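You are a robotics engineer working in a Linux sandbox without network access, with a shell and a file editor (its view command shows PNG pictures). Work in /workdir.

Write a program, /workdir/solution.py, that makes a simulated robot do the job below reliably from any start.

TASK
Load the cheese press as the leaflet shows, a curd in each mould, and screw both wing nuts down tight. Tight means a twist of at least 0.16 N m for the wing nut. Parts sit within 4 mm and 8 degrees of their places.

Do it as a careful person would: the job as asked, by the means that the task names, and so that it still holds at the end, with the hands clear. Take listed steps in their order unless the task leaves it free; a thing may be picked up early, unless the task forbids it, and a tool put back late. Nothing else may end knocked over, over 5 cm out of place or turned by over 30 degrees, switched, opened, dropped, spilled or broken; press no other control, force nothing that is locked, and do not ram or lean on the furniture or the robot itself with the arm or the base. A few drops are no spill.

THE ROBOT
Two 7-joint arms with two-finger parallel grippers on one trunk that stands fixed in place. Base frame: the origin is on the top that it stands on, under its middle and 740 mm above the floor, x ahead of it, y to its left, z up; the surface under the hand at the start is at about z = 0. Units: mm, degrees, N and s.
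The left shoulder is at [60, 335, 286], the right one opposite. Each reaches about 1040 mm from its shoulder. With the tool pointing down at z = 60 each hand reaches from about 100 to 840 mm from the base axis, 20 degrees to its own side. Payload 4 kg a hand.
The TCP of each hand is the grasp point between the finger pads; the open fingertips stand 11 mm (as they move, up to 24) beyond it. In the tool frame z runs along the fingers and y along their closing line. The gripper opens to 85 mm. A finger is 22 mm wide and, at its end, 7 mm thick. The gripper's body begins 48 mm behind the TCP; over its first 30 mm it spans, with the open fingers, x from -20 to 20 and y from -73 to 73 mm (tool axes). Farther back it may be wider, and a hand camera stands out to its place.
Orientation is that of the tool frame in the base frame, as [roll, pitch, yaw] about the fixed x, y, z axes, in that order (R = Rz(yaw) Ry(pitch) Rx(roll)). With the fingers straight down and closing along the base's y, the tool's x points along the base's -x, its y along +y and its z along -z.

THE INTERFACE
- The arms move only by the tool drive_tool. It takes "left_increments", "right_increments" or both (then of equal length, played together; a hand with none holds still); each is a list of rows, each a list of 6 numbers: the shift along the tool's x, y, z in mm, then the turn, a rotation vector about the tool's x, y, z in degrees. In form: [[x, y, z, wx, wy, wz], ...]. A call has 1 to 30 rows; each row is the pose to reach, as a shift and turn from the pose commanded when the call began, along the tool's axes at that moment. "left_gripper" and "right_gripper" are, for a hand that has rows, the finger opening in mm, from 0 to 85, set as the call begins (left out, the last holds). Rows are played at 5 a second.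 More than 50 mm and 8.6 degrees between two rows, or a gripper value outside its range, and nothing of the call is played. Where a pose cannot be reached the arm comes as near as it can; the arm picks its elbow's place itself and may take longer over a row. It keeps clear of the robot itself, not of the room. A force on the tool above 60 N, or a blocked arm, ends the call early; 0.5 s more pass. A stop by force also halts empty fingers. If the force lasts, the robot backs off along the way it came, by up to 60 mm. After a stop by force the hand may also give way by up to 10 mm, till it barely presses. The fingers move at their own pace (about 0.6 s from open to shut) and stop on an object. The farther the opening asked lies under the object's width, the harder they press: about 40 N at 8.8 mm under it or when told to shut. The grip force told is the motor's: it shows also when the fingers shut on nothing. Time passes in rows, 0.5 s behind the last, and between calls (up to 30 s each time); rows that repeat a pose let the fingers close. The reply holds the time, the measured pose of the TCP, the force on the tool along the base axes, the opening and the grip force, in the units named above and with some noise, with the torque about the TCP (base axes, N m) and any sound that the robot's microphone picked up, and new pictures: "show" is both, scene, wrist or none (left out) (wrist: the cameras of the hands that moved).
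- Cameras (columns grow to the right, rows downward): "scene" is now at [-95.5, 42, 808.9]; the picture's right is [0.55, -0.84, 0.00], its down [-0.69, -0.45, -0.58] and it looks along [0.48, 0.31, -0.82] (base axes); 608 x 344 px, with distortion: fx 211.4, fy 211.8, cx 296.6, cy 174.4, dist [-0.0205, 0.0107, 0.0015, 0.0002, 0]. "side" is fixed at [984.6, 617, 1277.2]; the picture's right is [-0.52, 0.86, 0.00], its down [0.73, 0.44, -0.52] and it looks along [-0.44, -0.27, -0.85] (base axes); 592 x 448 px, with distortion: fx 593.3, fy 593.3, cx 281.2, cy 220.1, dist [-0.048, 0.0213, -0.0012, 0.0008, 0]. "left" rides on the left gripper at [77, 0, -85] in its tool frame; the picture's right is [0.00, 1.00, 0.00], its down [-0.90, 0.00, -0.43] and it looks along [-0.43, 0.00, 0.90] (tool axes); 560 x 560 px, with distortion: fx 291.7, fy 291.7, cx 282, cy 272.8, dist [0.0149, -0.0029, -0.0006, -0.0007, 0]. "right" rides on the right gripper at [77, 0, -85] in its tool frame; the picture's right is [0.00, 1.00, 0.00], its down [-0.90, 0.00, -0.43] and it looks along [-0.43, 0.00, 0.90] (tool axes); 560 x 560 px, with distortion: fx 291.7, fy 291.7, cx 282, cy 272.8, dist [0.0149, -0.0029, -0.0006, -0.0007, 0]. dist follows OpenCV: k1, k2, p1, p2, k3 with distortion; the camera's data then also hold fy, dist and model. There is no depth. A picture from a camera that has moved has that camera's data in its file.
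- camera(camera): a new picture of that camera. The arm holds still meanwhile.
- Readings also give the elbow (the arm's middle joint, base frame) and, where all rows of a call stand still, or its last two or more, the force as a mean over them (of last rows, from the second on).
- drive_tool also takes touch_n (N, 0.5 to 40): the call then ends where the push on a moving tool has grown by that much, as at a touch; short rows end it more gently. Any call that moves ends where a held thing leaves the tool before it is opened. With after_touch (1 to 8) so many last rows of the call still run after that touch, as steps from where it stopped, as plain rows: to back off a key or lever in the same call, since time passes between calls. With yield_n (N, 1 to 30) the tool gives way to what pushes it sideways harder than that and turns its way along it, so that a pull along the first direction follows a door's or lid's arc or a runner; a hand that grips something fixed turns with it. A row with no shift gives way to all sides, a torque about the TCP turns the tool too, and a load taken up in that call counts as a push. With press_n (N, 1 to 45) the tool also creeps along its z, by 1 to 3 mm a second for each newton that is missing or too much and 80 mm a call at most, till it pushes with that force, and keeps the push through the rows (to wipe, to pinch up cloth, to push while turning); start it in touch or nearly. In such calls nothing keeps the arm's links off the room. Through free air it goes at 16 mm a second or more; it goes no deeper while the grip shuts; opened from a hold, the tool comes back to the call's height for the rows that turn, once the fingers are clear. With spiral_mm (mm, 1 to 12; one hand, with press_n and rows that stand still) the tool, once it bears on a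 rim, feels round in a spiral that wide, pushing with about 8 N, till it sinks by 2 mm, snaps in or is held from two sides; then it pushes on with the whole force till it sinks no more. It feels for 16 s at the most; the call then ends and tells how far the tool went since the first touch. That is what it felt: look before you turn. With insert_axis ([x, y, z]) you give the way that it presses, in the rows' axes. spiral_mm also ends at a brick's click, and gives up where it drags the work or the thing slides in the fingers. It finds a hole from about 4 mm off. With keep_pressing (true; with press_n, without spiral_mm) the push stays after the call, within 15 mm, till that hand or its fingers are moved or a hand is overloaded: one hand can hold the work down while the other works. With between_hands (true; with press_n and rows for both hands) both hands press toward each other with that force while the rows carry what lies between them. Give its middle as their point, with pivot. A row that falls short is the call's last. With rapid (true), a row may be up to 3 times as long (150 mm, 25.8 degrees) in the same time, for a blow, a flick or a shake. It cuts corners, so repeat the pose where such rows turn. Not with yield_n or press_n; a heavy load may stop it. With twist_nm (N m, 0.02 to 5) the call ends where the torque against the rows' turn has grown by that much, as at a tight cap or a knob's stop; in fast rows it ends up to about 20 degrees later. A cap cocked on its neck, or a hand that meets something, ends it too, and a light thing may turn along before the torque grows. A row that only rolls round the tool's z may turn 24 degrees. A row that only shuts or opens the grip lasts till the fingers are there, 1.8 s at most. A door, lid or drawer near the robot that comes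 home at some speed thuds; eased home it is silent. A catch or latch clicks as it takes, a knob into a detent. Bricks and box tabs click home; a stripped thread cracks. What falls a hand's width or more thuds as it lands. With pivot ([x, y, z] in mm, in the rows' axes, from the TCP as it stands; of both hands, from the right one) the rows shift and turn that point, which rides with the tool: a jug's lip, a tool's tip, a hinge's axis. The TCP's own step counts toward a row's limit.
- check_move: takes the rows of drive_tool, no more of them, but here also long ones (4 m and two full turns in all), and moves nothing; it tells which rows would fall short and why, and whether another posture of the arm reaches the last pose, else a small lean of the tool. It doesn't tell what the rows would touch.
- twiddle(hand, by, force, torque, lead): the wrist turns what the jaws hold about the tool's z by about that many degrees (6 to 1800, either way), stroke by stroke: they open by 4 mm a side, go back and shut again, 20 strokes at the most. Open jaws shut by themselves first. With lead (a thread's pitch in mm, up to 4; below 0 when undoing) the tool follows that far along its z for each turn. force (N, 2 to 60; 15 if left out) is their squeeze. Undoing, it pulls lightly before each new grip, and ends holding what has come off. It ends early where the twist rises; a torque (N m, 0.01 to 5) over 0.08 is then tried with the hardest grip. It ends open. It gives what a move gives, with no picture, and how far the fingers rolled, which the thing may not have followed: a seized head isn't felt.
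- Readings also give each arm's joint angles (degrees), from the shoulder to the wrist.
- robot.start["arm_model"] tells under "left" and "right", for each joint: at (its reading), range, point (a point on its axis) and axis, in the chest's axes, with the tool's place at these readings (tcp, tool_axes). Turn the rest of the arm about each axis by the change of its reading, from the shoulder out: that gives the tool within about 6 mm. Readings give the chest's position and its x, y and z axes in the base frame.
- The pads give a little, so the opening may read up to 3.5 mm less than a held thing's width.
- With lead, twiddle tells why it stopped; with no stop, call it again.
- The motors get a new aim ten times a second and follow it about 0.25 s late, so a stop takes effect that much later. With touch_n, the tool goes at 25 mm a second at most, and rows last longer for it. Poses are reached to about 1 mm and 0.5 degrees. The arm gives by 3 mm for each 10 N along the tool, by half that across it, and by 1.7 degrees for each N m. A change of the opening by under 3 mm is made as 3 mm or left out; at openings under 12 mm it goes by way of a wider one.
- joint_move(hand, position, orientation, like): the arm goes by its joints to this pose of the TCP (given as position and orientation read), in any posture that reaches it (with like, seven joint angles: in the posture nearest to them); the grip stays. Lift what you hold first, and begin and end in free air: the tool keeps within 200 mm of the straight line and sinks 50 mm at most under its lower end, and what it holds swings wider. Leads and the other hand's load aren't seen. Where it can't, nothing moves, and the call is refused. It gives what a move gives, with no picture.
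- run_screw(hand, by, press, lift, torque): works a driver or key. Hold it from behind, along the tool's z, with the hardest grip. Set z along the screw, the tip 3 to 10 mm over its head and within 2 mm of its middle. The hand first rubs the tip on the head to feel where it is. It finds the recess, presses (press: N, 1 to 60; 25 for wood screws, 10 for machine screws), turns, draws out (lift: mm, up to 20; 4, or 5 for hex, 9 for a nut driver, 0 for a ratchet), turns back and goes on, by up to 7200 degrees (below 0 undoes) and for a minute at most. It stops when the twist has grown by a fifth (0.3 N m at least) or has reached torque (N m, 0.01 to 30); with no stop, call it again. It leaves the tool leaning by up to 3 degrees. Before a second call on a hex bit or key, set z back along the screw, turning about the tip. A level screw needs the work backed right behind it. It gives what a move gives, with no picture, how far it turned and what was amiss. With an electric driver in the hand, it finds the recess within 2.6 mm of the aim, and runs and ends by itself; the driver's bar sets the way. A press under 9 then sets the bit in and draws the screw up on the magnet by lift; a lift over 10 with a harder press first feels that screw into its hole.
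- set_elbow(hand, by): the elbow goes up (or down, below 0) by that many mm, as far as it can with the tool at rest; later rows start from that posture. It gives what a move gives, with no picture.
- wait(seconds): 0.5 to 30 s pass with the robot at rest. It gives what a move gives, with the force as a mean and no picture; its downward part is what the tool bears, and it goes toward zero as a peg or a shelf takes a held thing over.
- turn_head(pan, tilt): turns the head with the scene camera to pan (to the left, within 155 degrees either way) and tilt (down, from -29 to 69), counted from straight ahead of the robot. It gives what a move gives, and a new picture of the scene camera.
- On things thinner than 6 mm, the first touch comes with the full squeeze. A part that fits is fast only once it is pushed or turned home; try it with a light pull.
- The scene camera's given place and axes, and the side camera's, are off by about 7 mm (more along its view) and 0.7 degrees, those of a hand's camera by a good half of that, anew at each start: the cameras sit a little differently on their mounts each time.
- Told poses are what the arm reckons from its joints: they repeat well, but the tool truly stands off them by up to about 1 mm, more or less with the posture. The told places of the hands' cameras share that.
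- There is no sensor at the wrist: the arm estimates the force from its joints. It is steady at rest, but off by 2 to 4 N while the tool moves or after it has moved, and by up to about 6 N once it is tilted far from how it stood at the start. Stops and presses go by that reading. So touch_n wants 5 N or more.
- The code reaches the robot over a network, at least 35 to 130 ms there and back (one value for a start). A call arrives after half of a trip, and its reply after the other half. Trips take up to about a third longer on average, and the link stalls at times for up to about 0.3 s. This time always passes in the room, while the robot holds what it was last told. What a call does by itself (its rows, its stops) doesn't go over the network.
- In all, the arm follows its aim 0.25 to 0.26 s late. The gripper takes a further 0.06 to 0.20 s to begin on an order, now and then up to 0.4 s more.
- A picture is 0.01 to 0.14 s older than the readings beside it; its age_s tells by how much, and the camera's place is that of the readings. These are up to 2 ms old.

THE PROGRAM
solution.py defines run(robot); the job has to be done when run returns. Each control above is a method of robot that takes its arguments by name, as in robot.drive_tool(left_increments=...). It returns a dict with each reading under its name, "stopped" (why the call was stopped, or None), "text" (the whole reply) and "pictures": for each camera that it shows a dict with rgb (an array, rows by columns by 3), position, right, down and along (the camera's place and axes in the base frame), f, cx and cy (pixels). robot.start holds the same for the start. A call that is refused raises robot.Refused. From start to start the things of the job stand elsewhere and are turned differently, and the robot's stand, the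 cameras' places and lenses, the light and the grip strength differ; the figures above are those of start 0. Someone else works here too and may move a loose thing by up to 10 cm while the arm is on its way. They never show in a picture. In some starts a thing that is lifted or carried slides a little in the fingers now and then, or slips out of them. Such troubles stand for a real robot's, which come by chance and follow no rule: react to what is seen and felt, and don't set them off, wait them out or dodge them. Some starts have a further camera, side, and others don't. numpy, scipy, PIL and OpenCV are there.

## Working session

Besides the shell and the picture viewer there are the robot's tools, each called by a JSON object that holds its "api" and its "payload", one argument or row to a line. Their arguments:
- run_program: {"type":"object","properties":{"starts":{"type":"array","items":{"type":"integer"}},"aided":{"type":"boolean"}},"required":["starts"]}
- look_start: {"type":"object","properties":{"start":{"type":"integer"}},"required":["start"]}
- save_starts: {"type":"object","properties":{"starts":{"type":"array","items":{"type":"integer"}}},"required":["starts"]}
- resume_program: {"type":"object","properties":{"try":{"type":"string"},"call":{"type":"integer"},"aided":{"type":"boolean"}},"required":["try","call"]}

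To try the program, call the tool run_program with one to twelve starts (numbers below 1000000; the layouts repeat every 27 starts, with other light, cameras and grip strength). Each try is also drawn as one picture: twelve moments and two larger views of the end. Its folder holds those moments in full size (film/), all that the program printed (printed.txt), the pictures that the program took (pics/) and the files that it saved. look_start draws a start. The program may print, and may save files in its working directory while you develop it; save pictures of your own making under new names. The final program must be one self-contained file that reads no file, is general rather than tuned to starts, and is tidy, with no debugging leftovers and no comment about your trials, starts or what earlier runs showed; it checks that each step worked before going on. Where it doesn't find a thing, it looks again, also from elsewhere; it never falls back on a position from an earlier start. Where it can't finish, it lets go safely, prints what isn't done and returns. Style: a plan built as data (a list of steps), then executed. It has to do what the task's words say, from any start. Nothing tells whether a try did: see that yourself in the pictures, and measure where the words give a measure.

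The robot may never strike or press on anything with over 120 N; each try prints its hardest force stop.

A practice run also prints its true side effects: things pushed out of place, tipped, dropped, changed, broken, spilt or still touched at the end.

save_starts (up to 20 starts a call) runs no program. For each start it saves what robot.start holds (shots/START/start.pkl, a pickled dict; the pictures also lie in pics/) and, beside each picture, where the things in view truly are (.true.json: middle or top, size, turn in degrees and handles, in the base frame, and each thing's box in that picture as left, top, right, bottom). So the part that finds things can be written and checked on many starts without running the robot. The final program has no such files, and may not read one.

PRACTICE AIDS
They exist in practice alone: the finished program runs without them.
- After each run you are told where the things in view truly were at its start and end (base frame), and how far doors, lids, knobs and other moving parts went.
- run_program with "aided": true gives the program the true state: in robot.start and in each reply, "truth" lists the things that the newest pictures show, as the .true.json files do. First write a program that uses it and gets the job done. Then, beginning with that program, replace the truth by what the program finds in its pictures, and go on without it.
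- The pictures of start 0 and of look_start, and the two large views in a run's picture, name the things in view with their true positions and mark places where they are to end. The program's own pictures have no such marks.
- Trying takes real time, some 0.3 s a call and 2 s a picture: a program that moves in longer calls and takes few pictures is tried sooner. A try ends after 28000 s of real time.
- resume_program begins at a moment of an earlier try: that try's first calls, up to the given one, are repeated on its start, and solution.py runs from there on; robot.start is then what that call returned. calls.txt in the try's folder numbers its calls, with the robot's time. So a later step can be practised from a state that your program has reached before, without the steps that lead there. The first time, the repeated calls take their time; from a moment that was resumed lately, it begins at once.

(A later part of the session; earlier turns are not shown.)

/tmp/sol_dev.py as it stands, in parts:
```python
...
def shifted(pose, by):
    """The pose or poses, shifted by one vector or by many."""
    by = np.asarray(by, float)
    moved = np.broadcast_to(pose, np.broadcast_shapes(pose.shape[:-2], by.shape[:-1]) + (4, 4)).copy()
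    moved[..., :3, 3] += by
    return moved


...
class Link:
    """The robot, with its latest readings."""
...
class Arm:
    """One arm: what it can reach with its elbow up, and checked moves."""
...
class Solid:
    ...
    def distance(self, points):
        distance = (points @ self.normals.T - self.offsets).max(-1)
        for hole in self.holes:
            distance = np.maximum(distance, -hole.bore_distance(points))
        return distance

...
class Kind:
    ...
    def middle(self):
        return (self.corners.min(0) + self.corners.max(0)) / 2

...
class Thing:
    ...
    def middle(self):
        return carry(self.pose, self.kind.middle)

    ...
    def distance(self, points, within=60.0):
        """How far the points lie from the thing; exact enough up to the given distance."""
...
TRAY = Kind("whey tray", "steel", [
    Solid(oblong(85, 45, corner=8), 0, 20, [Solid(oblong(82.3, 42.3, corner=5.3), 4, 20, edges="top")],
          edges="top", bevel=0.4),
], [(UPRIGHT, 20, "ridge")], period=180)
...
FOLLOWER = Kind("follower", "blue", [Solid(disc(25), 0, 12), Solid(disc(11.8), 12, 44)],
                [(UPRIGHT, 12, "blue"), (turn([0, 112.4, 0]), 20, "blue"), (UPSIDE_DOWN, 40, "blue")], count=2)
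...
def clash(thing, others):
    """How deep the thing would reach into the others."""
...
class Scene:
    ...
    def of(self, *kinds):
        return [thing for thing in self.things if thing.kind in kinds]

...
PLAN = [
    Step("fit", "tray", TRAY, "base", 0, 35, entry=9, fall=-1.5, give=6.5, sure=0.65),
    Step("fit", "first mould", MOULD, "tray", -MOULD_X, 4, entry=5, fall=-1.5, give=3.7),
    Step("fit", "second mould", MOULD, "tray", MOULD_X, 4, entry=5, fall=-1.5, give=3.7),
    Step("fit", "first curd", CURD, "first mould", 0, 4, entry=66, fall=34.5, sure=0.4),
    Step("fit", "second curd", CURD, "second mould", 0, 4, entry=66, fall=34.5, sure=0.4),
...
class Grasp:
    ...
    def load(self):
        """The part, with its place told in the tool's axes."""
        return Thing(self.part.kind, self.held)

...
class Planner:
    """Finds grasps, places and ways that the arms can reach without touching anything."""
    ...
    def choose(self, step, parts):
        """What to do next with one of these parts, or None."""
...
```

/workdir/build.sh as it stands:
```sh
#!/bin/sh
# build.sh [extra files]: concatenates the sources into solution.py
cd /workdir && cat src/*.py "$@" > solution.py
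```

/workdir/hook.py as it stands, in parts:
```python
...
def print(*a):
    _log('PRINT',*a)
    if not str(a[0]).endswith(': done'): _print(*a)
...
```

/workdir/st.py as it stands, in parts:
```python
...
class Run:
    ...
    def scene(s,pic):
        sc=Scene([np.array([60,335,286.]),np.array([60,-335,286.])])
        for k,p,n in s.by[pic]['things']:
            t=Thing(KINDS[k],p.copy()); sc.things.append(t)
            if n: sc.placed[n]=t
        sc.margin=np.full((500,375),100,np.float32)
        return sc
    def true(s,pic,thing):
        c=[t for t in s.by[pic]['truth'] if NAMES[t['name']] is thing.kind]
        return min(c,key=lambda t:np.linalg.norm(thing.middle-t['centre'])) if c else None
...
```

```bash
cd /workdir && cat src/e_scene.py; head -30 runs/044_start141/log.txt | cut -c1-200; cat tp2.py; cat tp1.py
```

```text
# ---------------------------------------------------------------- what stands where

SMALL_PARTS = (FOLLOWER, CURD, MOULD, NUT, WASHER, SPRING)
LONG_PARTS = (TRAY, BAR)
BOARDS = (SLATE, PEG_BOARD)
LEAST_MERIT = 0.17
TABLE_BOUNDS = (-200, -1000), (1300, 1000)


def clash(thing, others):
    """How deep the thing would reach into the others."""
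    depth, points = -1.0, np.r_[thing.corners, [thing.middle]]
    for other in others:
        apart = np.linalg.norm(other.middle - thing.middle)
        if other.kind is thing.kind and apart < 0.8 * thing.kind.radius:
            return np.inf
        if apart < other.kind.radius + thing.kind.radius:
            depth = max(depth, -other.distance(points, 1).min(), -thing.distance(other.middle[None], 1)[0])
    return depth


def merit(thing):
    return thing.score * thing.look


def rock(thing, views, others):
    """Tries whether the thing fits the views better when it leans on something."""
    views = [view for view in views if view.shows(thing.corners).any()]
    top = np.r_[thing.middle[:2], thing.corners[:, 2].max()]
    tries = [replace(thing, pose=nudged(thing.pose, top, np.r_[0, 0, 2, 18 * level(way)])) for way in range(0, 360, 60)]
    for other in tries:
        fit([other], views, others, LOOSE, (5, 3, 2, 2))
        other.score -= 0.02
    return max([thing, *tries], key=merit)


def propped(thing, others):
    """The thing as it would come to rest on the others if it were let down from above."""
    points, heights = carry(thing.pose, thing.kind.feelers), np.arange(0, 170, 2)
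    foot = np.r_[thing.middle[:2], points[:, 2].min()]
    columns = points[:, None] * [1, 1, 0] + (heights[:, None] + 1) * UP
    filled = np.any([other.distance(columns, 3.0) < 2 for other in others], axis=0)
    tops = np.where(filled[:, -1], 0, (filled * heights).max(1))
    *slope, height = linprog(UP, -((points - foot) * [1, 1, 0] + UP), -tops, bounds=(None, None)).x
    return replace(thing, pose=nudged(thing.pose, foot, np.r_[0, 0, height - foot[2], swing(UP, unit(UP - [*slope, 0]))]))


def drain_holes(mould, views):
    """How clearly the views show a ring of dark spots just over the mould's floor."""
    normals = level(np.arange(0, 360, 4)) @ mould.pose[:3, :3].T
    points = mould.pose[:3, 3] + 29 * normals + np.arange(6, 13)[:, None, None] * mould.axis
    dips = [np.zeros(100)]
    for view in views:
        brightness = sample(view.tones, view.project(points)[0])[..., 0]
        beside = np.minimum(np.roll(brightness, 2, 1), np.roll(brightness, -2, 1))
        facing = (unit(view.pose[:3, 3] - points) * normals).sum(-1) > 0.5
        dips.append((beside - brightness)[facing & view.shows(points)])
    return min(0.2, 30 * np.clip(np.concatenate(dips) - 0.02, 0, 0.2).mean())


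def coils(spring, views, others):
    """How well fine texture fills the spring's outline in the views and leaves the strips beside it bare."""
    along, across = (grid.ravel() for grid in np.meshgrid(np.linspace(-16, 16, 7), (-16, -5, 0, 5, 16)))
    sums, counts, beside = np.zeros(2), np.ones(2), (np.abs(across) > 9).astype(int)
    for view in views:
        origin = view.pose[:3, 3]
        points = spring.middle + np.c_[along, across] @ [spring.axis, unit(np.cross(spring.axis, origin - spring.middle))]
        weight = view.shows(points) * (300 / np.linalg.norm(origin - spring.middle)) ** 4
        for other in others:        # some things show such texture themselves, also from behind the spring
            weight *= ~other.hides(origin, points + (other.kind in (MOULD, SPRING, WASHER)) * (points - origin))
        sums += np.bincount(beside, weight * sample(view.tones, view.project(points)[0])[:, 3])
        counts += np.bincount(beside, weight)
    return sums / counts @ [1, -1]


def right_way_round(thing, views, others):
    """The thing, turned end for end where it is a mould that fits the views better so, or where its ends are alike."""
    other = thing.reversed()
    if thing.kind is MOULD:
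        fit([other], views, others, on_level(1, FIXED), (2, 2))
        return max(thing, other, key=lambda mould: mould.score + drain_holes(mould, views))
    return other if thing.kind.reversible and thing.tilt > 100 else thing


def spot(kind, chart, others, where, rests=None, supports=(0.0,), slack=LOOSE, reaches=(5, 3, 2, 2)):
    """Things of this kind in the chart's views, the likeliest first."""
    guesses = [guess for rest in rests or kind.rests for support in supports
               for guess in chart.guesses(kind, rest, support, kind.count + 1, where)]
    guesses = [guess for guess in sorted(guesses, key=lambda guess: -guess.look) if clash(guess, others) < 9][:10]
    for guess in guesses:
        fit([guess], [view for view in chart.views if view.shows(guess.corners).any()], others, slack, reaches)
        if kind is SPRING and guess.tilt > 10:
            guess.look = coils(guess, chart.views, others)
    found = []
    for guess in sorted(guesses, key=merit, reverse=True):
        if len(found) < kind.count and merit(guess) > LEAST_MERIT / 2 and clash(guess, found) < 4.5:
            if kind in SMALL_PARTS and kind is not SPRING and (guess.score < 0.7 or 5 < guess.tilt % 90 < 85):
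                guess = rock(guess, chart.views, others)
            if merit(guess) > LEAST_MERIT and clash(guess, [*others, *found]) < 4.5:
                found.append(right_way_round(guess, chart.views, others))
    return found


def spot_askew(kind, chart, others, where):
    """Long things of this kind that lie across others, judged by their edges alone."""
    guesses = [guess for rest in kind.rests for support in range(0, 150, 14)
               for guess in chart.guesses(kind, rest, support, 3, where)]
    guesses = [propped(guess, others) for guess in sorted(guesses, key=lambda guess: -guess.look)[:16]]
    for guess in guesses:
        fit([guess], [view for view in chart.views if view.shows(guess.corners).any()], others, LOOSE, (16, 10, 6, 4, 3, 2))
        guess.look = guess.score ** 2
    return [guess for guess in guesses if merit(guess) > LEAST_MERIT and clash(guess, others) < 4.5]


def spot_leaflet(views, others):
    """The leaflet on its stand: a slanted sheet that all views show as white, with nothing white round it."""
    chart = Chart(views, *TABLE_BOUNDS, others, cell=8)
    across, along = np.meshgrid([-228, *np.linspace(-198, 198, 9), 228], [-18, *np.linspace(12, 285, 6), 315])
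    points = carry(SHEET, np.stack([across, along, 0 * along], -1))
    signs = np.where((np.abs(across) < 210) & (np.abs(along - 148) < 148), 1, -1)
    layers = [blur(chart.layer("white", row[0, 2]), 1) for row in points]
    places = np.c_[chart.cells().reshape(-1, 2), np.zeros(layers[3].size)][np.argsort(-blur(layers[3], 12).ravel())[:3000]]
    guesses = []
    for rotation in turn(np.arange(0, 360, 5)[:, None] * UP):
        looks = sum(chart.at(layer, places[:, None] + row @ rotation.T) @ sign for layer, row, sign in zip(layers, points, signs))
        guesses.append(Thing(LEAFLET, pose_of(places[looks.argmax()], rotation), look=looks.max() / (signs > 0).sum()))
    guesses = sorted(guesses, key=lambda guess: -guess.look)[:8]
    for guess in guesses:
        fit([guess], views, others, on_level(), (20, 12, 8, 5, 3, 3))
    return max(guesses, key=merit)


class Scene:
    """All that is known to stand on the table."""

    def __init__(self, shoulders):
        self.robot = [Thing(MAST, np.eye(4))] + [Thing(COLUMN, pose_of(shoulder * [1, 1, 0])) for shoulder in shoulders]
        self.things, self.placed, self.missed = [], {}, []
        self.grid, self.margin = Chart([], *TABLE_BOUNDS, cell=4), None

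    def of(self, *kinds):
        return [thing for thing in self.things if thing.kind in kinds]

    def loose(self, *kinds):
        return [thing for thing in self.of(*kinds) if thing not in self.placed.values()]

    def besides(self, *things):
        return [thing for thing in self.robot + self.things if thing not in things]

    def missing(self):
        return [kind for kind in (BASE, LEAFLET, *LONG_PARTS, *SMALL_PARTS) if len(self.of(kind)) < kind.count]

    def on_table(self, points):
        """How far inside the table's edge the points lie."""
        return self.grid.at(self.margin, points)

    def take_stock(self, views, eyes):
        """Finds everything in a round of views, and learns on the way how the cameras sit."""
        self.things = []
        near = [view for view in views if view.on_hand]
        chart = Chart(near, *TABLE_BOUNDS, self.robot, self.grid.cell)
        table, self.margin = chart.table(), chart.inside_table()
        for kind in (BASE, BAR, FOLLOWER, *BOARDS):
            guesses = chart.guesses(kind, kind.rests[0], 0, kind.count, table & chart.vacant(self.things))
            self.things += [guess for guess in guesses if guess.look > 0.35]
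        fit(self.things, views, self.robot, on_level(), (14, 10, 6, 4, 3, 2), eyes)
        self.things = [thing for thing in self.things if thing.score > 0.35]
        leaflet, cells = spot_leaflet(views, self.robot), chart.cells()[table]
        self.things = self.of(BASE, *BOARDS) + ([leaflet] if leaflet.look > 0.1 else [])
        chart = Chart(near, cells.min(0), cells.max(0), self.robot + self.of(LEAFLET))
        table = chart.table()
        for kind in (BAR, *SMALL_PARTS[:-1], TRAY, SPRING):
            where = table & chart.vacant([thing for thing in self.things if thing.kind not in BOARDS])
            self.things += spot(kind, chart, self.besides(), where, kind.rests[:2 if kind in SMALL_PARTS else 1],
                                (0, 8) if kind in SMALL_PARTS else (0,))
        flat = [thing for thing in self.things if self.lay_flat(thing) and thing.kind not in (SPRING, NUT, LEAFLET)]
        fit(flat, views, self.besides(*flat), on_level(), (3, 2, 2), eyes)
        for thing in self.of(*SMALL_PARTS):
            self.refine(thing, near)

    def heights(self, thing):
        """The heights of the level surfaces that the thing could rest on."""
        heights = [0.0]
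        for other in self.besides(thing, *self.robot):
            for solid in other.kind.solids if other.tilt < 5 else ():
                top = carry(other.pose, solid.corners)[:, 2].max()
                if other.distance(np.array([[*thing.middle[:2], top - 1]]))[0] < 0:
                    heights.append(top)
                heights += [carry(other.pose, hole.corners)[:, 2].min() for hole in solid.holes
                            if hole.bore_distance(carry(inverse(other.pose), thing.middle)) < 0]
        return np.array(heights)

    def flattened(self, thing):
        """The thing as it would rest freely on what is under it."""
        tilt = min(thing.kind.tilts, key=lambda tilt: abs(tilt - thing.tilt))
        flat, wings = thing, thing.pose[:3, 0]
        if thing.kind is NUT and tilt > 100:
            flat = flat.turned(swing(wings, level(bearing(wings))))
        flat = flat.turned(swing(flat.axis, turn(tilt * level(bearing(flat.axis) + 90)) @ UP))
        gaps = self.heights(thing) - flat.corners[:, 2].min()
        return Thing(thing.kind, shifted(flat.pose, gaps[np.abs(gaps).argmin()] * UP))

    def lay_flat(self, thing):
        """Sets the thing exactly on what it rests on, unless it seems to lean on something."""
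        flat = self.flattened(thing)
        if flat.axis @ thing.axis < 0.9:
            return False
        outline = carry(flat.pose, flat.kind.edges[:, 0]) * [1, 1, 0] + 4 * UP
        alone = all(other.distance(outline, 5.0).min() > 3 for other in self.besides(thing))
        rise = flat.corners[:, 2] - thing.corners[:, 2]
        if alone or (np.ptp(rise) < 5.5 and abs(rise.mean()) < 3):
            thing.pose = flat.pose
        return thing.pose is flat.pose

    def refine(self, thing, views, reaches=(3, 2, 2)):
        """Fits a loose thing to the views, flat or leaning. Returns whether they show it."""
        others, lead = self.besides(thing), 0.2 if self.lay_flat(thing) else 0.04
        flat, leaning = self.flattened(thing), replace(thing)
        roll = 10 if thing.kind is NUT and abs(flat.tilt - 90) < 1 else FIXED
        shift = 30 if thing.kind in SMALL_PARTS else 1       # the ends of a long thing may be out of view
        fit([flat], views, others, (shift, shift, FIXED, roll, FIXED, 30), reaches, axes=turn(bearing(flat.axis) * UP))
        fit([leaning], views, others, (30, 30, 1, 4, 4, 30) if thing.kind in SMALL_PARTS else on_level(shift), reaches)
        lowest = leaning.corners[:, 2].min()
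        if lowest < 5 and thing.kind in SMALL_PARTS:
            leaning.pose = shifted(leaning.pose, -lowest * UP)
            fit([leaning], views, others, (30, 30, FIXED, 0.3, 0.3, 30), reaches)
        best = right_way_round(flat if flat.score + lead > leaning.score else leaning, views, others)
        thing.pose, thing.score = best.pose, best.score
        return thing.score + coils(thing, views, others) > 0.8 if thing.kind is SPRING else thing.score > 0.42

    def fit_press(self, views, support):
        """Fits the press with all that is on it to the views, and then the support alone, which has some play.
        Returns False if the views should show the press and don't."""
        groups = []
        for slack, reaches in ((0.3, (5, 3, 2, 2)), (10, (16, 10, 5, 3, 2))):
            groups.append([replace(thing) for thing in self.placed.values()])
            fit(groups[-1], views, self.besides(*self.placed.values()), on_level(slack, slack), reaches, as_one=True)
        still, pushed = ([thing.score for thing in group] for group in groups)
        if max(*still, *pushed) < 0.4:
            return max(thing.sight for thing in groups[0]) < 25
        self.relocate(self.placed["base"], groups[int(sum(pushed) > 1.15 * sum(still))][0].pose)
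        if support.kind is not BASE:
            seen = replace(support)
            fit([seen], views, self.besides(support), on_level(0.15, 0.1), (3, 2, 2))
            if seen.score > 0.45:
                support.pose = seen.pose
        return True

    def relocate(self, thing, pose):
        """Notes a new pose of a thing. What is fitted to the press goes along with its base."""
        if thing.kind is BASE:
            if pose[:3, 0] @ thing.pose[:3, 0] < 0:
                pose = pose @ pose_of(rotation=turn(180 * UP))
            for part in self.placed.values():
                if part is not thing:
                    part.pose = pose @ inverse(thing.pose) @ part.pose
        thing.pose = pose

    def search(self, kind, views, around, radius, instead=None):
        """Looks for a thing of this kind that isn't among the known ones, in any way that it may have come to rest.
        A find counts for less where such a thing has been missed before."""
        chart = Chart(views, around[:2] - radius, around[:2] + radius, self.robot + self.of(LEAFLET))
        where = self.on_table(chart.cells()) > 0
        others = self.besides(instead, *(self.placed.values() if kind is BASE else ()))
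        if kind is BASE:
            return max(spot(kind, chart, others, where, None, (0,), on_level(), (14, 8, 5, 3, 2)), key=merit, default=None)
        found = spot(kind, chart, others, where, None, (0, 8), LOOSE, (8, 5, 3, 2))
        on_press = where & ~chart.vacant(self.of(BASE))
        if on_press.any():
            tops = {round(thing.corners[:, 2].max() / 6) * 6 for thing in self.placed.values() if thing.kind is not BASE}
            found += spot(kind, chart, others, on_press, None, (37, *tops), LOOSE, (8, 5, 3, 2))
        if kind in LONG_PARTS and all(thing.score < 0.8 for thing in found):
            found += spot_askew(kind, chart, others, where)
        for thing in found:
            thing.look *= 0.6 ** sum(gone.kind is kind and np.linalg.norm(gone.middle - thing.middle) < 8 for gone in self.missed)
        return max(found, key=merit, default=None)


[49 p22 84s] survey 18 [] [array([-2.8, -3.4, -4.7]), array([-2.7, -0.2, 12.9]), array([-1.6, -2.6,  1.1])]
[49 p22 84s] ===== fit the tray
[49 p22 84s] plan left [282.9 393.1  10. ] tilt 0 hl [-94.7  12. ] final hl [-90.6  12. ] 2.31
[53 p23 109s]  refine whey tray 0.92 [-0.7  0.8 -0. ] tilt 0.00 err [ 0.3 -0.1 -0. ] ttilt 0 dyaw 0.2
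[55 p24 111s]  refine whey tray 0.05 [-0.5 -0.   0. ] tilt 0.00 err [35.7 47.9  0. ] ttilt 0 dyaw 1.5
[55 p24 111s] PRINT fit the tray: the whey tray is not where it was
[66 p27 125s]  search whey tray 3 160 (array([242.8, 341.9,   9.8]), 0, np.float64(0.86), np.float64(0.47), 'err [-0.2 -0.1 -0.2] ttilt 0 dyaw 0.2')
[66 p27 125s] ===== fit the tray
[66 p27 125s] plan right [242.8 341.9  10. ] tilt 0 hl [84.2 12. ] final hl [89.4 12. ] 1.31
[75 p28 147s]  refine whey tray 0.95 [ 0.6 -0.8 -0. ] tilt 0.00 err [ 0.4 -0.9 -0. ] ttilt 0 dyaw 0.3
[77 p29 148s]  refine whey tray 0.94 [ 0.1 -0.  -0. ] tilt 0.00 err [ 0.5 -1.  -0. ] ttilt 0 dyaw 0.3
[86 p29 158s]  picked w 2.90 F 34.00 strain 20.36
[89 p29 165s]  INJECT drop whey tray [447.  -11.1  89.2]
[90 p29 166s] PRINT fit the tray: injected
[91 p29 167s] ===== fit the tray
[115 p32 219s]  search whey tray 3 160 (array([446.9, -16.2,   9.7]), 0, np.float64(0.95), np.float64(0.58), 'err [-0.1 -1.2 -0.3] ttilt 0 dyaw -0.4')
[135 p35 263s]  search whey tray 3 160 (array([446.9, -16.2,   9.3]), 0, np.float64(0.93), np.float64(0.56), 'err [-0.1 -1.2 -0.7] ttilt 0 dyaw -0.3')
[135 p35 263s] PRINT fit the tray: no hand can take it as it lies
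[135 p35 263s] ===== fit the tray
[145 p38 278s]  search whey tray 3 160 (array([447.1, -16.1,   9.9]), 0, np.float64(0.92), np.float64(0.54), 'err [ 0.1 -1.1 -0.1] ttilt 0 dyaw -0.3')
[145 p38 278s] PRINT fit the tray: no hand can take it as it lies
[145 p38 278s] ===== fit the tray
[154 p41 291s]  search whey tray 3 160 (array([447. , -16.1,   9.7]), 0, np.float64(0.93), np.float64(0.6), 'err [-0.  -1.1 -0.3] ttilt 0 dyaw -0.3')
[154 p41 291s] PRINT fit the tray: no hand can take it as it lies
[154 p41 291s] ===== fit the tray
[164 p44 307s]  search whey tray 3 160 (array([447.2, -16.3,   9.6]), 0, np.float64(0.92), np.float64(0.54), 'err [ 0.2 -1.3 -0.4] ttilt 0 dyaw -0.4')
[164 p44 307s] PRINT fit the tray: no hand can take it as it lies
[164 p44 307s] ===== fit the tray
[173 p47 319s]  search whey tray 3 160 (array([446.8, -16. ,   9.9]), 0, np.float64(0.94), np.float64(0.6), 'err [-0.2 -1.  -0.1] ttilt 0 dyaw -0.3')
[173 p47 319s] PRINT fit the tray: no hand can take it as it lies
from tp1 import *
rng=np.random.default_rng(int(sys.argv[1]))
fits=[s for s in PLAN if s.action=='fit']
for it in range(int(sys.argv[2])):
    s=int(rng.integers(27)); sc,arms,pl=world(s); n=int(rng.choice([2,6,9,13,13,13]))
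    if sc.missing(): continue
    for step in fits[:n]:
        p=sc.loose(step.kind)[0]; p.pose=pl.seat(step); sc.placed[step.name]=p
    step=fits[n]; part=sc.loose(step.kind)[0]; a0,a1=part.middle[:2],pl.seat(step)[:2,3]; R=step.kind.rests[rng.integers(step.kind not in(NUT,WASHER),len(step.kind.rests))][0]
    for _ in range(100):
        xy=a0+rng.uniform(0,.5)*(a1-a0)+rng.normal(0,45,2); part.pose=step.kind.resting(R,*xy,rng.uniform(0,360))
        pts=carry(part.pose,part.kind.edges[:,0])
        if min(o.distance(pts).min() for o in sc.besides(part))>0 and sc.on_table(part.middle)>10: break
    gap=min((round(o.distance(pts).min()),o.kind.name) for o in sc.besides(part)); o=''; t0=time.time(); tilt=part.tilt
    for k in range(6):
        c=pl.choose(step,[part])
        if c is None: o+='FAIL'+str([(len(pl.grasps(a,part)),len(pl.rough_grasps(a,part))) for a in arms])+str(len(pl.shunned)); pickle.dump((s,n,part.pose),open(f'/tmp/fail_{s}_{n}_{it}.pkl','wb')); break
        g=c.grasp; o+=g.arm.side[0].upper()+f'{heading_and_lean(g.pose)[1]:.0f}'
        if c.final: break
        o+='>'; l=c.goal@g.held; part.pose=part.kind.resting(UPRIGHT,*carry(l,part.kind.middle)[:2],bearing(l[:3,0])) if l[2,2]>.5 else l
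    if 'FAIL' in o or k>3: print(s,step.kind.name,round(tilt),xy.round(),gap,o,f'{time.time()-t0:.0f}s',flush=True)
from dev import *
import pickle
def layout(s):
    T={}
    fs=glob.glob(f'shots/{s}/pics/*.true.json')
    for t in [t for f in fs for t in json.load(open(f))['things']]+[t for f in glob.glob(f'runs/019_start{s+27}/survey.json') for t in json.load(open(f))['truth']]: T[t['name'],tuple(t['centre'])]=t
    out=[]
    for t in T.values():
        k=NAMES[t['name']]; R=turn([90,0,0]) if k is NUT else ON_SIDE if t['tilt']==90 else UPRIGHT
        z=max(0,t['foot_top_z'][0]) if t['tilt'] in(0,90) else 8
        out.append(Thing(k,k.resting(R,*t['centre'][:2],t['yaw'],z)))
    return out
def world(s):
    rob=types.SimpleNamespace(start=pickle.load(open(f'shots/{s}/start.pkl','rb')),Refused=Exception)
    link=Link(rob); arms=[Arm(link,x) for x in('left','right')]
    sc=Scene([a.shoulder for a in arms]); sc.things=layout(s)
    hull=cv2.convexHull(np.concatenate([t.corners[:,:2] for t in sc.things]).astype(np.float32))
    im=np.zeros((500,400),np.uint8); cv2.fillConvexPoly(im,((hull+[200,1000])/4).astype(np.int32),1)
    d=4*(cv2.distanceTransform(im,cv2.DIST_L2,5)-cv2.distanceTransform(1-im,cv2.DIST_L2,5))+70
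    sc.on_table=lambda P:sample(d,(P[...,:2]+[200,1000])/4)
    sc.placed['base']=sc.of(BASE)[0]
    return sc,arms,Planner(sc,arms)
if __name__=='__main__':
  for s in map(int,sys.argv[1:]):
    sc,arms,pl=world(s); t0=time.time(); out=[]; tr=0
    for step in [s for s in PLAN if s.action=="fit"]:
        o=''
        for k in range(4):
            c=pl.choose(step,sc.loose(step.kind))
            if c is None: o+='FAIL'; part=sc.loose(step.kind)[0]; break
            g=c.grasp; part=g.part; a=g.arm; lean=heading_and_lean(g.pose)[1]; t1=time.time()
            try:
                pl.route(a,a.parking,shifted(g.pose,HOVER*UP),g.opening)
                r=pl.route(a,shifted(g.pose,20*UP),shifted(c.goal,(step.entry-step.fall+25 if c.final else 20)*UP),g.hold.width,Thing(part.kind,g.held),[part]); 
                h=max(carry(p@g.held,part.kind.corners)[:,2].min() for p in r)-(step.entry+25+pl.seat(step)[2,3] if c.final else 87)
            except Trouble: h=999
            tr+=time.time()-t1
            o+=a.side[0].upper()+(f'{lean:.0f}' if abs(lean)>1 else '')+(f'^{h:.0f}' if h>45 else '')
            if c.final: o+=f'({c.cost:.0f})' if c.cost>3.5 else ''; break
            o+='>'; l=c.goal@g.held; part.pose=part.kind.resting(UPRIGHT,*carry(l,part.kind.middle)[:2],bearing(l[:3,0])) if l[2,2]>.5 else l
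        part.pose=pl.seat(step); sc.placed[step.name]=part; out.append(step.kind.name.split()[-1][:2]+':'+o)
    print(s,f'{time.time()-t0:.0f}s/{tr:.0f}',*out,flush=True)
```

View /workdir/runs/044_start141/film.png

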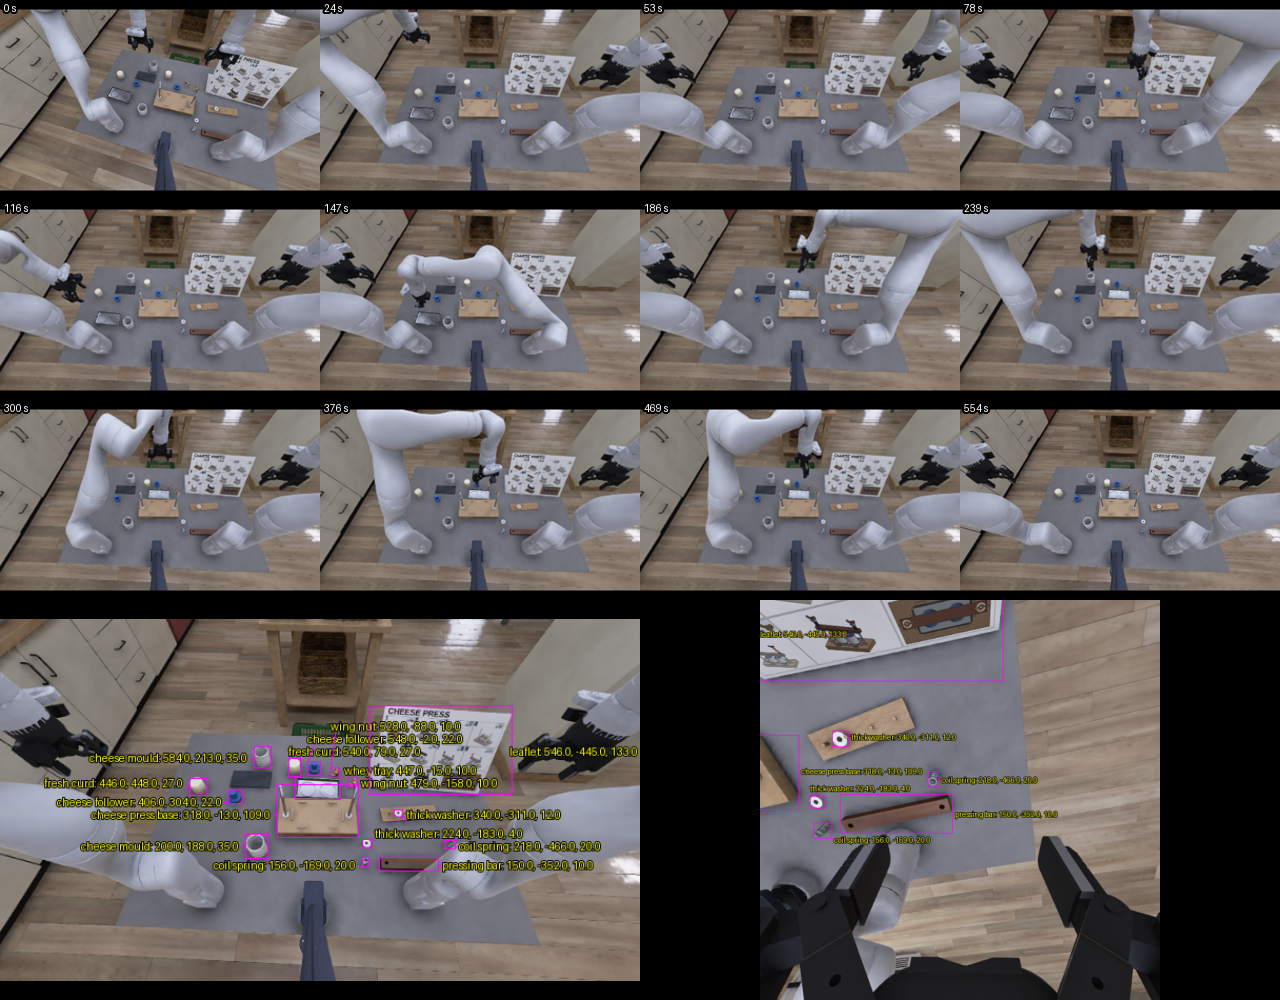

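```bash
cd /workdir && ./build.sh && cat > t141.py <<'E'
from st import *
import types
r=Run('044_start141'); pic=max(r.by); sc=r.scene(pic)
rob=types.SimpleNamespace(start=pickle.load(open(f'shots/{141%27}/start.pkl','rb')),Refused=Exception)
link=Link(rob); arms=[Arm(link,x) for x in('left','right')]; pl=Planner(sc,arms)
tray=sc.of(TRAY)[0]
for t in sc.things:
    if np.linalg.norm(t.middle-tray.middle)<200: print(t.kind.name,t.middle.round(),round(clash(t,[tray]),1),round(tray.distance(t.corners,100.).min(),1),r.true(pic,t) and r.true(pic,t)['centre'])
print(pl.choose(PLAN[0],[tray]))
for t in sc.of(FOLLOWER):
    if np.linalg.norm(t.middle-tray.middle)<100: t.pose=shifted(t.pose,np.r_[548,-2,22]-t.middle)
c=pl.choose(PLAN[0],[tray]); print(c and (c.cost,c.final))
E
python3 t141.py; cat src/d_vision.py | sed -n 1,200p
```

```text
press base [318. -13. 108.] -1.0 57.8 [318.0, -13.0, 109.0]
follower [457. -11.  22.] 2.0 -0.0 [548.0, -2.0, 22.0]
curd [540.  78.  27.] -1.0 23.9 [540.0, 79.0, 27.0]
wing nut [507. -82.  10.] 1.0 -1.0 [528.0, -88.0, 10.0]
wing nut [ 479. -159.   10.] -1.0 34.9 [479.0, -158.0, 10.0]
whey tray [447. -16.  10.] inf 0.0 [447.0, -15.0, 10.0]
None
(np.float64(0.7824686953675908), True)
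# ---------------------------------------------------------------- seeing

# Colours are told against the table's: ranges of log brightness, of log(red / green) and of log(blue / green).
COLOURS = {
    "table": [(-0.3, 0.15), (-0.012, 0.012), (-0.012, 0.012)],
    "white": [(0.38, 9.0), (-0.06, 0.03), (-0.13, 0.03)],
    "cream": [(0.0, 9.0), (-0.04, 0.05), (-0.22, -0.07)],
    "blue": [(-1.2, 0.5), (-1.0, -0.25), (0.22, 1.0)],
    "brass": [(-1.3, 0.7), (0.03, 0.45), (-2.0, -0.42)],
    "red": [(-0.8, 0.0), (0.22, 0.4), (-0.27, -0.1)],
    "wood": [(-0.05, 0.35), (0.08, 0.18), (-0.3, -0.17)],
    "slate": [(-0.8, -0.4), (-0.1, -0.045), (0.06, 0.13)],
}
COLOUR_FADE = (0.18, 0.04, 0.05)

# What grows from the background into a thing: weights for brightness, red, blue and fine texture.
TONES = {"white": (1.7, 0, 0, 0), "steel": (3.0, 0, 0, 0), "coil": (2.0, 0, 0, 0.9), "blue": (0, -1.3, 1.3, 0),
         "brass": (0, 0, -1.8, 0), "red": (0, 3.6, 0, 0), "wood": (0, 2.0, -3.3, 0), "slate": (-2.4, 0, 0, 0),
         "bare": (1.0, -1.5, 2.0, 0)}


def blur(image, sigma):
    return cv2.GaussianBlur(image, (0, 0), sigma)


class Eye:
    """What is learnt about one camera: how it sits on its mount, and the colour it gives the table."""

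    def __init__(self, shift, twist, blind=False):
        self.mount, self.slack = np.eye(4), np.repeat([float(shift), twist], 3)
        self.tints, self.exposures, self.blind = np.zeros((80, 80)), [], blind

    def note(self, logs):
        self.exposures.append(np.median(logs[:len(logs) // 2, :, 0]))
        logs = logs[self.lit(logs) & (logs[..., 0] < max(5.3, self.exposure() + 0.15))]
        self.tints += np.histogram2d(logs[:, 1], logs[:, 2], 80, [(-0.16, 0.16)] * 2)[0]

    def exposure(self):
        return np.median(self.exposures)

    def lit(self, logs):
        return logs[..., 0] > min(4.4, self.exposure() - 0.4)

    def tint(self):
        return (np.array(np.unravel_index(blur(self.tints, 1).argmax(), self.tints.shape)) + 0.5) * 0.004 - 0.16


class View:
    """A picture without distortion, and the camera that took it."""

    def __init__(self, picture, eye, tool=None):
        self.lens = np.array([[picture["f"], 0, picture["cx"]], [0, picture.get("fy", picture["f"]), picture["cy"]], [0, 0, 1]])
        self.rgb = cv2.undistort(np.ascontiguousarray(picture["rgb"]), self.lens, np.array(picture.get("dist", np.zeros(5)), float))
        u, _, v = np.linalg.svd(np.array([picture["right"], picture["down"], picture["along"]], float).T)
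        self.told, self.eye, self.tool, self.on_hand = pose_of(picture["position"], u @ v), eye, tool, tool is not None
        self.up, self.shadowed, self.load, self.zoom = UP, 0.1, [], float(np.clip(380 / self.told[2, 3], 1, 2.5))
        eye.note(blur(self.logs(), 2)[::3, ::3])

    def logs(self):
        logs = np.log(blur(self.rgb.astype(np.float32), 0.6) + 4)
        return np.stack([logs.mean(-1), logs[..., 0] - logs[..., 1], logs[..., 2] - logs[..., 1]], -1)

    @property
    def pose(self):
        return self.told @ self.eye.mount

    @cached_property
    def tones(self):
        """Log brightness, redness and blueness against the table's, and fine texture."""
        tint, colours = self.eye.tint(), self.logs()
        logs = blur(colours, 2)[::3, ::3].reshape(-1, 3)
        table = logs[(np.abs(logs[:, 1:] - tint) < 0.008).all(1) & self.eye.lit(logs), 0]
        colours -= np.array([np.percentile(table, 55) if len(table) > 600 else self.eye.exposure(), *tint], np.float32)
        return np.dstack([colours, np.clip(3 * blur(self.ridges(colours), 1.5 * self.zoom), 0, 1)])

    def ridges(self, colours):
        """How much each pixel lies on a thin, bright, grey line."""
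        brightness = blur(colours[..., 0], 0.4 * self.zoom)
        probe = cv2.getStructuringElement(cv2.MORPH_ELLIPSE, (2 * int(3 * self.zoom) + 1,) * 2)
        lines = brightness - cv2.morphologyEx(brightness, cv2.MORPH_OPEN, probe)
        return np.clip(lines / 0.15 - 0.15, 0, 1) * np.clip(2 - np.abs(colours[..., 2]) / 0.1, 0, 1)

    @cached_property
    def clear(self):
        """Where the picture shows the room and not the gripper or its own border."""
        covered = np.zeros(self.rgb.shape[:2], np.uint8)
        if self.on_hand:
            dark = ((self.tones[..., 0] < -0.8) & (np.abs(self.tones[..., 1:3]) < 0.16).all(-1)).astype(np.uint8)
            dark[:int(0.55 * len(dark))] = 0
            labels = cv2.connectedComponents(cv2.morphologyEx(dark, cv2.MORPH_OPEN, np.ones((3, 3))))[1]
            covered = np.isin(labels, np.setdiff1d(labels[-12], 0)).astype(np.uint8)
            covered = cv2.morphologyEx(covered, cv2.MORPH_CLOSE, np.ones((17, 17)))
        covered[(self.rgb.max(-1) == 0) | self.eye.blind] = 1
        covered[[0, -1]] = covered[:, [0, -1]] = 1
        return cv2.dilate(covered, np.ones((7, 7))) == 0

    def paint(self, name):
        """How much each pixel looks like this paint, from 0 to 1."""
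        if name not in COLOURS:
            return self.ridges(self.tones) if name == "ridge" else self.tones[..., 3]
        outside = [np.maximum(low - tone, tone - high) / fade
                   for tone, (low, high), fade in zip(cv2.split(self.tones), COLOURS[name], COLOUR_FADE)]
        return np.clip(1 - np.max(outside, axis=0), 0, 1)

    def from_tool(self):
        """The same view with all places told in the axes of the tool that carries the camera."""
        view = copy(self)
        view.tones, view.clear, view.told = self.tones, self.clear, inverse(self.tool) @ self.told
        view.up, view.shadowed, view.load = self.tool[2, :3], 0.6, []
        return view

    def project(self, points):
        """The pixels of the points, and the points in the camera's axes."""
        local = carry(inverse(self.pose), points)
        return local[..., :2] / np.maximum(local[..., 2:], 1) * np.diag(self.lens)[:2] + self.lens[:2, 2], local

    def shows(self, points):
        pixels, local = self.project(points)
        return (sample(self.clear.view(np.uint8), pixels) > 0) & (local[..., 2] > 30)

    def worth(self, hiders):
        """How much each pixel tells about what lies on the table, from 0 to 255."""
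        columns, rows = np.meshgrid(*[np.arange(n, dtype=np.float32) for n in self.clear.shape[::-1]])
        x, y = (columns - self.lens[0, 2]) / self.lens[0, 0], (rows - self.lens[1, 2]) / self.lens[1, 1]
        up = self.pose[2, :3]
        steepness = -(x * up[0] + y * up[1] + up[2]) / np.sqrt(x * x + y * y + 1)
        worth = (255 * np.clip(2 * steepness - 0.8, 0, 1) * self.clear).astype(np.uint8)
        for thing in hiders:
            for solid in thing.kind.solids:
                shares = np.linspace(0, 1, 12)[:, None, None]
                low, high = np.split(carry(thing.pose, solid.corners), 2)
                pixels, local = self.project(np.concatenate([*(low + shares * (high - low)),
                                                             *(low + shares * (np.roll(low, 1, axis=0) - low)),
                                                             *(high + shares * (np.roll(high, 1, axis=0) - high))]))
                if (local[:, 2] > 20).sum() > 2:
                    cv2.fillConvexPoly(worth, cv2.convexHull(pixels[local[:, 2] > 20].astype(np.int32)), 0)
        return worth


def sample(image, pixels):
    shape = pixels.shape[:-1]
    grid = np.clip(pixels, -9, 9999).astype(np.float32).reshape(-1, shape[-1] if shape else 1, 2)
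    return cv2.remap(image, grid, None, cv2.INTER_LINEAR).reshape(shape + image.shape[2:])


class Chart:
    """Several views, laid over each other as seen from straight above."""

    def __init__(self, views, low, high, hiders=(), cell=2.0):
        self.views, self.low, self.cell, self.layers = views, np.array(low, float), cell, {}
        self.size = tuple(int(n) for n in (np.array(high) - self.low) / cell)
        self.worths, self.painted = [view.worth(hiders) for view in views], {}

    def layer(self, paint, height):
        """How much the views agree on the paint at this height."""
        if (paint, height) not in self.layers:
            total = np.zeros(self.size[::-1] + (2,), np.float32)
            plane = np.array([[self.cell, 0, self.low[0]], [0, self.cell, self.low[1]], [0, 0, height], [0, 0, 1]])
            if paint not in self.painted:
                self.painted = {paint: [np.dstack([(view.paint(paint) * worth + 0.5).astype(np.uint8), worth])
                                        for view, worth in zip(self.views, self.worths)]}
            for view, image in zip(self.views, self.painted[paint]):
                total += cv2.warpPerspective(image, view.lens @ inverse(view.pose)[:3] @ plane, self.size,
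                                             flags=cv2.INTER_LINEAR | cv2.WARP_INVERSE_MAP)
            self.layers[paint, height] = total[..., 0] / (total[..., 1] + 75)
        return self.layers[paint, height]

    def cells(self):
        return self.low + self.cell * np.stack(np.meshgrid(*map(np.arange, self.size)), -1)

    def at(self, layer, points):
        return sample(layer, (np.asarray(points)[..., :2] - self.low) / self.cell)

    def vacant(self, things):
        """The cells that none of these things stands on."""
        taken = np.zeros(self.size[::-1], np.uint8)
        for thing in things:
            cv2.fillConvexPoly(taken, cv2.convexHull(((thing.corners[:, :2] - self.low) / self.cell).astype(np.int32)), 1)
        return taken == 0

    def table(self):
        """The cells within the table's outline."""
        seen = cv2.morphologyEx((self.layer("table", 0) > 0.5).astype(np.uint8), cv2.MORPH_OPEN, np.ones((5, 5)))
        if not seen.any():
            return np.ones_like(seen, bool)
        _, labels, stats, _ = cv2.connectedComponentsWithStats(seen)
        outline = cv2.convexHull(cv2.findNonZero((labels == 1 + stats[1:, cv2.CC_STAT_AREA].argmax()).astype(np.uint8)))
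        return cv2.fillConvexPoly(np.zeros_like(seen), outline, 1) > 0

    def inside_table(self):
        """How far each cell lies inside the table's outline."""
        table = self.table().astype(np.uint8)
        return self.cell * (cv2.distanceTransform(table, cv2.DIST_L2, 5) - cv2.distanceTransform(1 - table, cv2.DIST_L2, 5))

    def stencil(self, kind, pose, paint):
        """Positive where the thing shows its paint from above, negative around and in its holes."""
        fine = self.cell / 4
        half = 4 * int((kind.radius + 14) / self.cell)
        body = np.zeros((2 * half + 4, 2 * half + 4), np.uint8)
```

```bash
cd /workdir && cat tsp2.py; cat ed.py; sed -n 200,330p src/d_vision.py
```

```text
from st import *
import re
# replay of recorded spring searches
def replay(run,kindname='spring',maxv=10):
    R=Run(run); kind=KINDS[kindname]; prev=None
    for l in open(R.run+'/log.txt'):
        m=re.match(r'\[\d+ p(\d+) \d+s\]  search '+kindname+r' (\d+) (\d+)',l)
        if not m: continue
        p,n,rad=map(int,m.groups())
        if n>maxv: continue
        V=[R.view(q) for q in range(p-n+1,p+1)]; sc=R.scene(p)
        T={tuple(t['centre']) for q in range(p-n+1,p+1) for t in R.by[q]['truth'] if NAMES[t['name']] is kind and t['centre'][2]<250}
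        v=V[0]; o,d=v.pose[:3,3],v.pose[:3,2]; around=o-d*o[2]/d[2]
        L=sc.loose(kind); inst=min(L,key=lambda t:np.linalg.norm(t.middle-around)) if len(sc.of(kind))==kind.count else None
        got=[]; sp=S.spot
        def spy(*a,**k): r=sp(*a,**k); got.extend(r); return r
        sa=S.spot_askew
        def spy2(*a,**k): r=sa(*a,**k); got.extend(r); return r
        S.spot=spy; S.spot_askew=spy2; sc.search(kind,V,around,rad,inst); S.spot=sp; S.spot_askew=sa
        print(run[9:],p,n,*[f"{'T' if any(np.linalg.norm(t.middle-c)<8 for c in T) else 'g'}{t.tilt:.0f}:{t.score:.2f}*{t.look:.2f}" for t in sorted(got,key=merit,reverse=True)[:7]],flush=True)
if __name__=='__main__':
    for r in sys.argv[1:]: replay(r)
def sub(p,*pairs):
    p='/workdir/'+p; s=open(p).read()
    for a,b in pairs:
        assert a in s,(p,a)
        s=s.replace(a,b)
    open(p,'w').write(s)

        def fill(solid, value):
            corners = carry(pose, solid.corners)[:, :2] / fine + half + 1.5
            cv2.fillConvexPoly(body, cv2.convexHull(np.round(corners * 8).astype(np.int32)), value, shift=3)

        for solid in kind.solids:
            fill(solid, 1)
        around = cv2.distanceTransform(1 - body, cv2.DIST_L2, 3) * fine
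        if pose[2, 2] > 0.9:
            for hole in (hole for solid in kind.solids for hole in solid.holes):
                fill(hole, 0)
        gap = cv2.distanceTransform(1 - body, cv2.DIST_L2, 3) * fine
        blank = (gap > 1.5) & (np.maximum(around, gap) < (5 if paint == "ridge" else 12))
        stencil = (body / body.sum() - blank / blank.sum()).astype(np.float32)
        return 16 * cv2.resize(stencil, None, fx=0.25, fy=0.25, interpolation=cv2.INTER_AREA)

    def guesses(self, kind, rest, support, count, where=None):
        """The likeliest places for a thing that lies in this way."""
        rotation, height, paint = rest
        layer = self.layer(paint, height + support)
        level_axis = abs(rotation[2, 2]) < 0.9
        span = 360 if level_axis else kind.period
        yaws = np.arange(0, span, min(15, (80 if paint == "ridge" else 160) * self.cell / kind.radius)) if span else [0.0]
        best, best_yaw = np.full(layer.shape, -1, np.float32), np.zeros(layer.shape, np.float32)
        for yaw in yaws:
            score = cv2.filter2D(layer, -1, self.stencil(kind, kind.resting(rotation, 0, 0, yaw), paint),
                                 borderType=cv2.BORDER_CONSTANT)
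            best_yaw[score > best] = yaw
            best = np.maximum(best, score)
        found = []
        if where is not None:
            best[~where] = -1
        for _ in range(count):
            _, score, _, (column, row) = cv2.minMaxLoc(best)
            if score > 0.1:
                x, y = self.low + self.cell * np.array([column, row])
                found.append(Thing(kind, kind.resting(rotation, x, y, best_yaw[row, column], support), look=score))
            cv2.circle(best, (column, row), int(min(kind.radius, 40) / self.cell), -1, -1)
        return found


def trace(thing, view, others, reach):
    """Looks for the thing's edges near where they should be. For each visible sample it returns the point,
    how its pixel moves across the edge per mm, the offset found in pixels, the edge's strength and its trust."""
    origin, rotation = view.pose[:3, 3], thing.pose[:3, :3]
    points, first, second = np.moveaxis(thing.kind.edges @ rotation.T, 1, 0)
    points = points + thing.pose[:3, 3]
    sight = unit(origin - points)
    facing = [(normal * sight).sum(1) for normal in (first, second)]
    outline = (facing[0] > 0) != (facing[1] > 0)
    shading = (first - second) @ view.up
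    crease = (np.minimum(*facing) > 0) & (np.abs(shading) > 0.5) & (np.abs((first * second).sum(1)) < 0.5)
    keep = np.flatnonzero((outline | crease) & view.shows(points))
    for other in [thing, *view.load, *others]:
        if len(keep):
            keep = keep[~other.hides(origin, points[keep])]
    if len(keep) < 6:
        return None
    points, first, second, outline, shading = (a[keep] for a in (points, first, second, outline, shading))
    inward = np.where(outline[:, None], -first - second, np.where(shading[:, None] > 0, -second, -first))
    across = unit(np.cross(np.cross(first, second), sight[keep]))
    across *= np.sign((across * inward).sum(1))[:, None]
    pixels, local = view.project(points)
    normal = across @ view.pose[:3, :2]
    rate = across * (view.lens[0, 0] / local[:, 2] / np.linalg.norm(normal, axis=1))[:, None]
    offsets = np.arange(-reach - 1.5, reach + 1.6, 0.5)
    profiles = sample(view.tones, pixels[:, None] + unit(normal)[:, None] * offsets[:, None])
    profiles[..., 0] = np.exp(profiles[..., 0])
    tone = np.where(outline[:, None], thing.kind.edge_tones[keep], TONES["steel"])
    profiles = (profiles * tone[:, None]).sum(-1)
    slopes, offsets = profiles[:, 4:] - profiles[:, :-4], offsets[2:-2]
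    before, middle, after = slopes[:, :-2], slopes[:, 1:-1], slopes[:, 2:]
    peaks = np.where((middle >= before) & (middle > after), np.clip(middle, 0, 0.6), 0)
    best = np.arange(len(keep)), (peaks * np.exp(-0.5 * (offsets[1:-1] / reach) ** 2)).argmax(1)
    bend = np.maximum(2 * middle[best] - before[best] - after[best], 1e-6)
    offset = offsets[1:-1][best[1]] + np.clip(0.25 * (after[best] - before[best]) / bend, -0.25, 0.25)
    underneath = np.minimum(first @ view.up, second @ view.up) < -0.8
    return points, rate, offset, np.clip((peaks[best] - 0.04) / 0.2, 0, 1), np.where(underneath, view.shadowed, 1)


FIXED = 0.001
LOOSE = (30, 30, 6, 15, 15, 30)


def on_level(shift=30.0, twist=30.0):
    """The slack of a thing that stays flat on its support."""
    return shift, shift, FIXED, FIXED, FIXED, twist


def fit(things, views, others=(), slack=LOOSE, reaches=(5, 3, 2, 2), eyes=(), axes=np.eye(3), as_one=False):
    """Moves the things, and the given eyes on their mounts, till their edges lie on those in the views.
    slack tells how far a thing may shift along and turn about the axes. Sets each thing's score."""
    leaders = {thing: things[0] if as_one else thing for thing in things}
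    blocks = {item: slice(6 * i, 6 * i + 6) for i, item in enumerate([*dict.fromkeys(leaders.values()), *eyes])}
    both = np.kron(np.eye(2), axes)
    stiffness = np.kron(np.eye(len(blocks)), both @ np.diag(np.array(slack, float) ** -2) @ both.T)
    moved = np.zeros(6 * len(blocks))
    for eye in eyes:
        stiffness[blocks[eye], blocks[eye]] = np.diag(eye.slack ** -2)
        moved[blocks[eye]] = np.r_[eye.mount[:3, 3], Rotation.from_matrix(eye.mount[:3, :3]).as_rotvec(degrees=True)]
    for reach in reaches:
        matrix, vector = stiffness.copy(), -stiffness @ moved
        pivots = {thing: leader.middle for thing, leader in leaders.items()}
        for thing, leader in leaders.items():
            hiders, agreed, thing.sight = [t for t in [*things, *others] if t is not thing], 0.0, 0.0
            for view in views:
                traced = trace(thing, view, hiders, reach)
                if traced is None:
                    continue
                points, rate, offset, strength, trust = traced
                rows = np.zeros((len(points), len(moved)))
                rows[:, blocks[leader]] = np.c_[rate, np.radians(np.cross(points - pivots[thing], rate))]
                if view.eye in blocks:
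                    lever = np.radians(np.cross(points - view.pose[:3, 3], rate))
                    rows[:, blocks[view.eye]] = -np.c_[rate @ view.pose[:3, :3], lever @ view.pose[:3, :3]]
                weight = strength * trust / (1 + (offset / (0.3 * reach)) ** 2) * min(1, 40 / trust.sum()) * 2
                matrix += rows.T @ (rows * weight[:, None])
                vector += rows.T @ (offset * weight)
                agreed += (strength * trust * np.clip(2.5 - 1.25 * np.abs(offset), 0, 1)).sum()
                thing.sight += trust.sum()
            thing.score = agreed / (thing.sight + 8)
        step = np.linalg.solve(matrix, vector)
        moved += step
        for thing, leader in leaders.items():
            thing.pose = nudged(thing.pose, pivots[thing], step[blocks[leader]])
        for eye in eyes:
            eye.mount = eye.mount @ pose_of(step[blocks[eye]][:3], turn(step[blocks[eye]][3:]))
```

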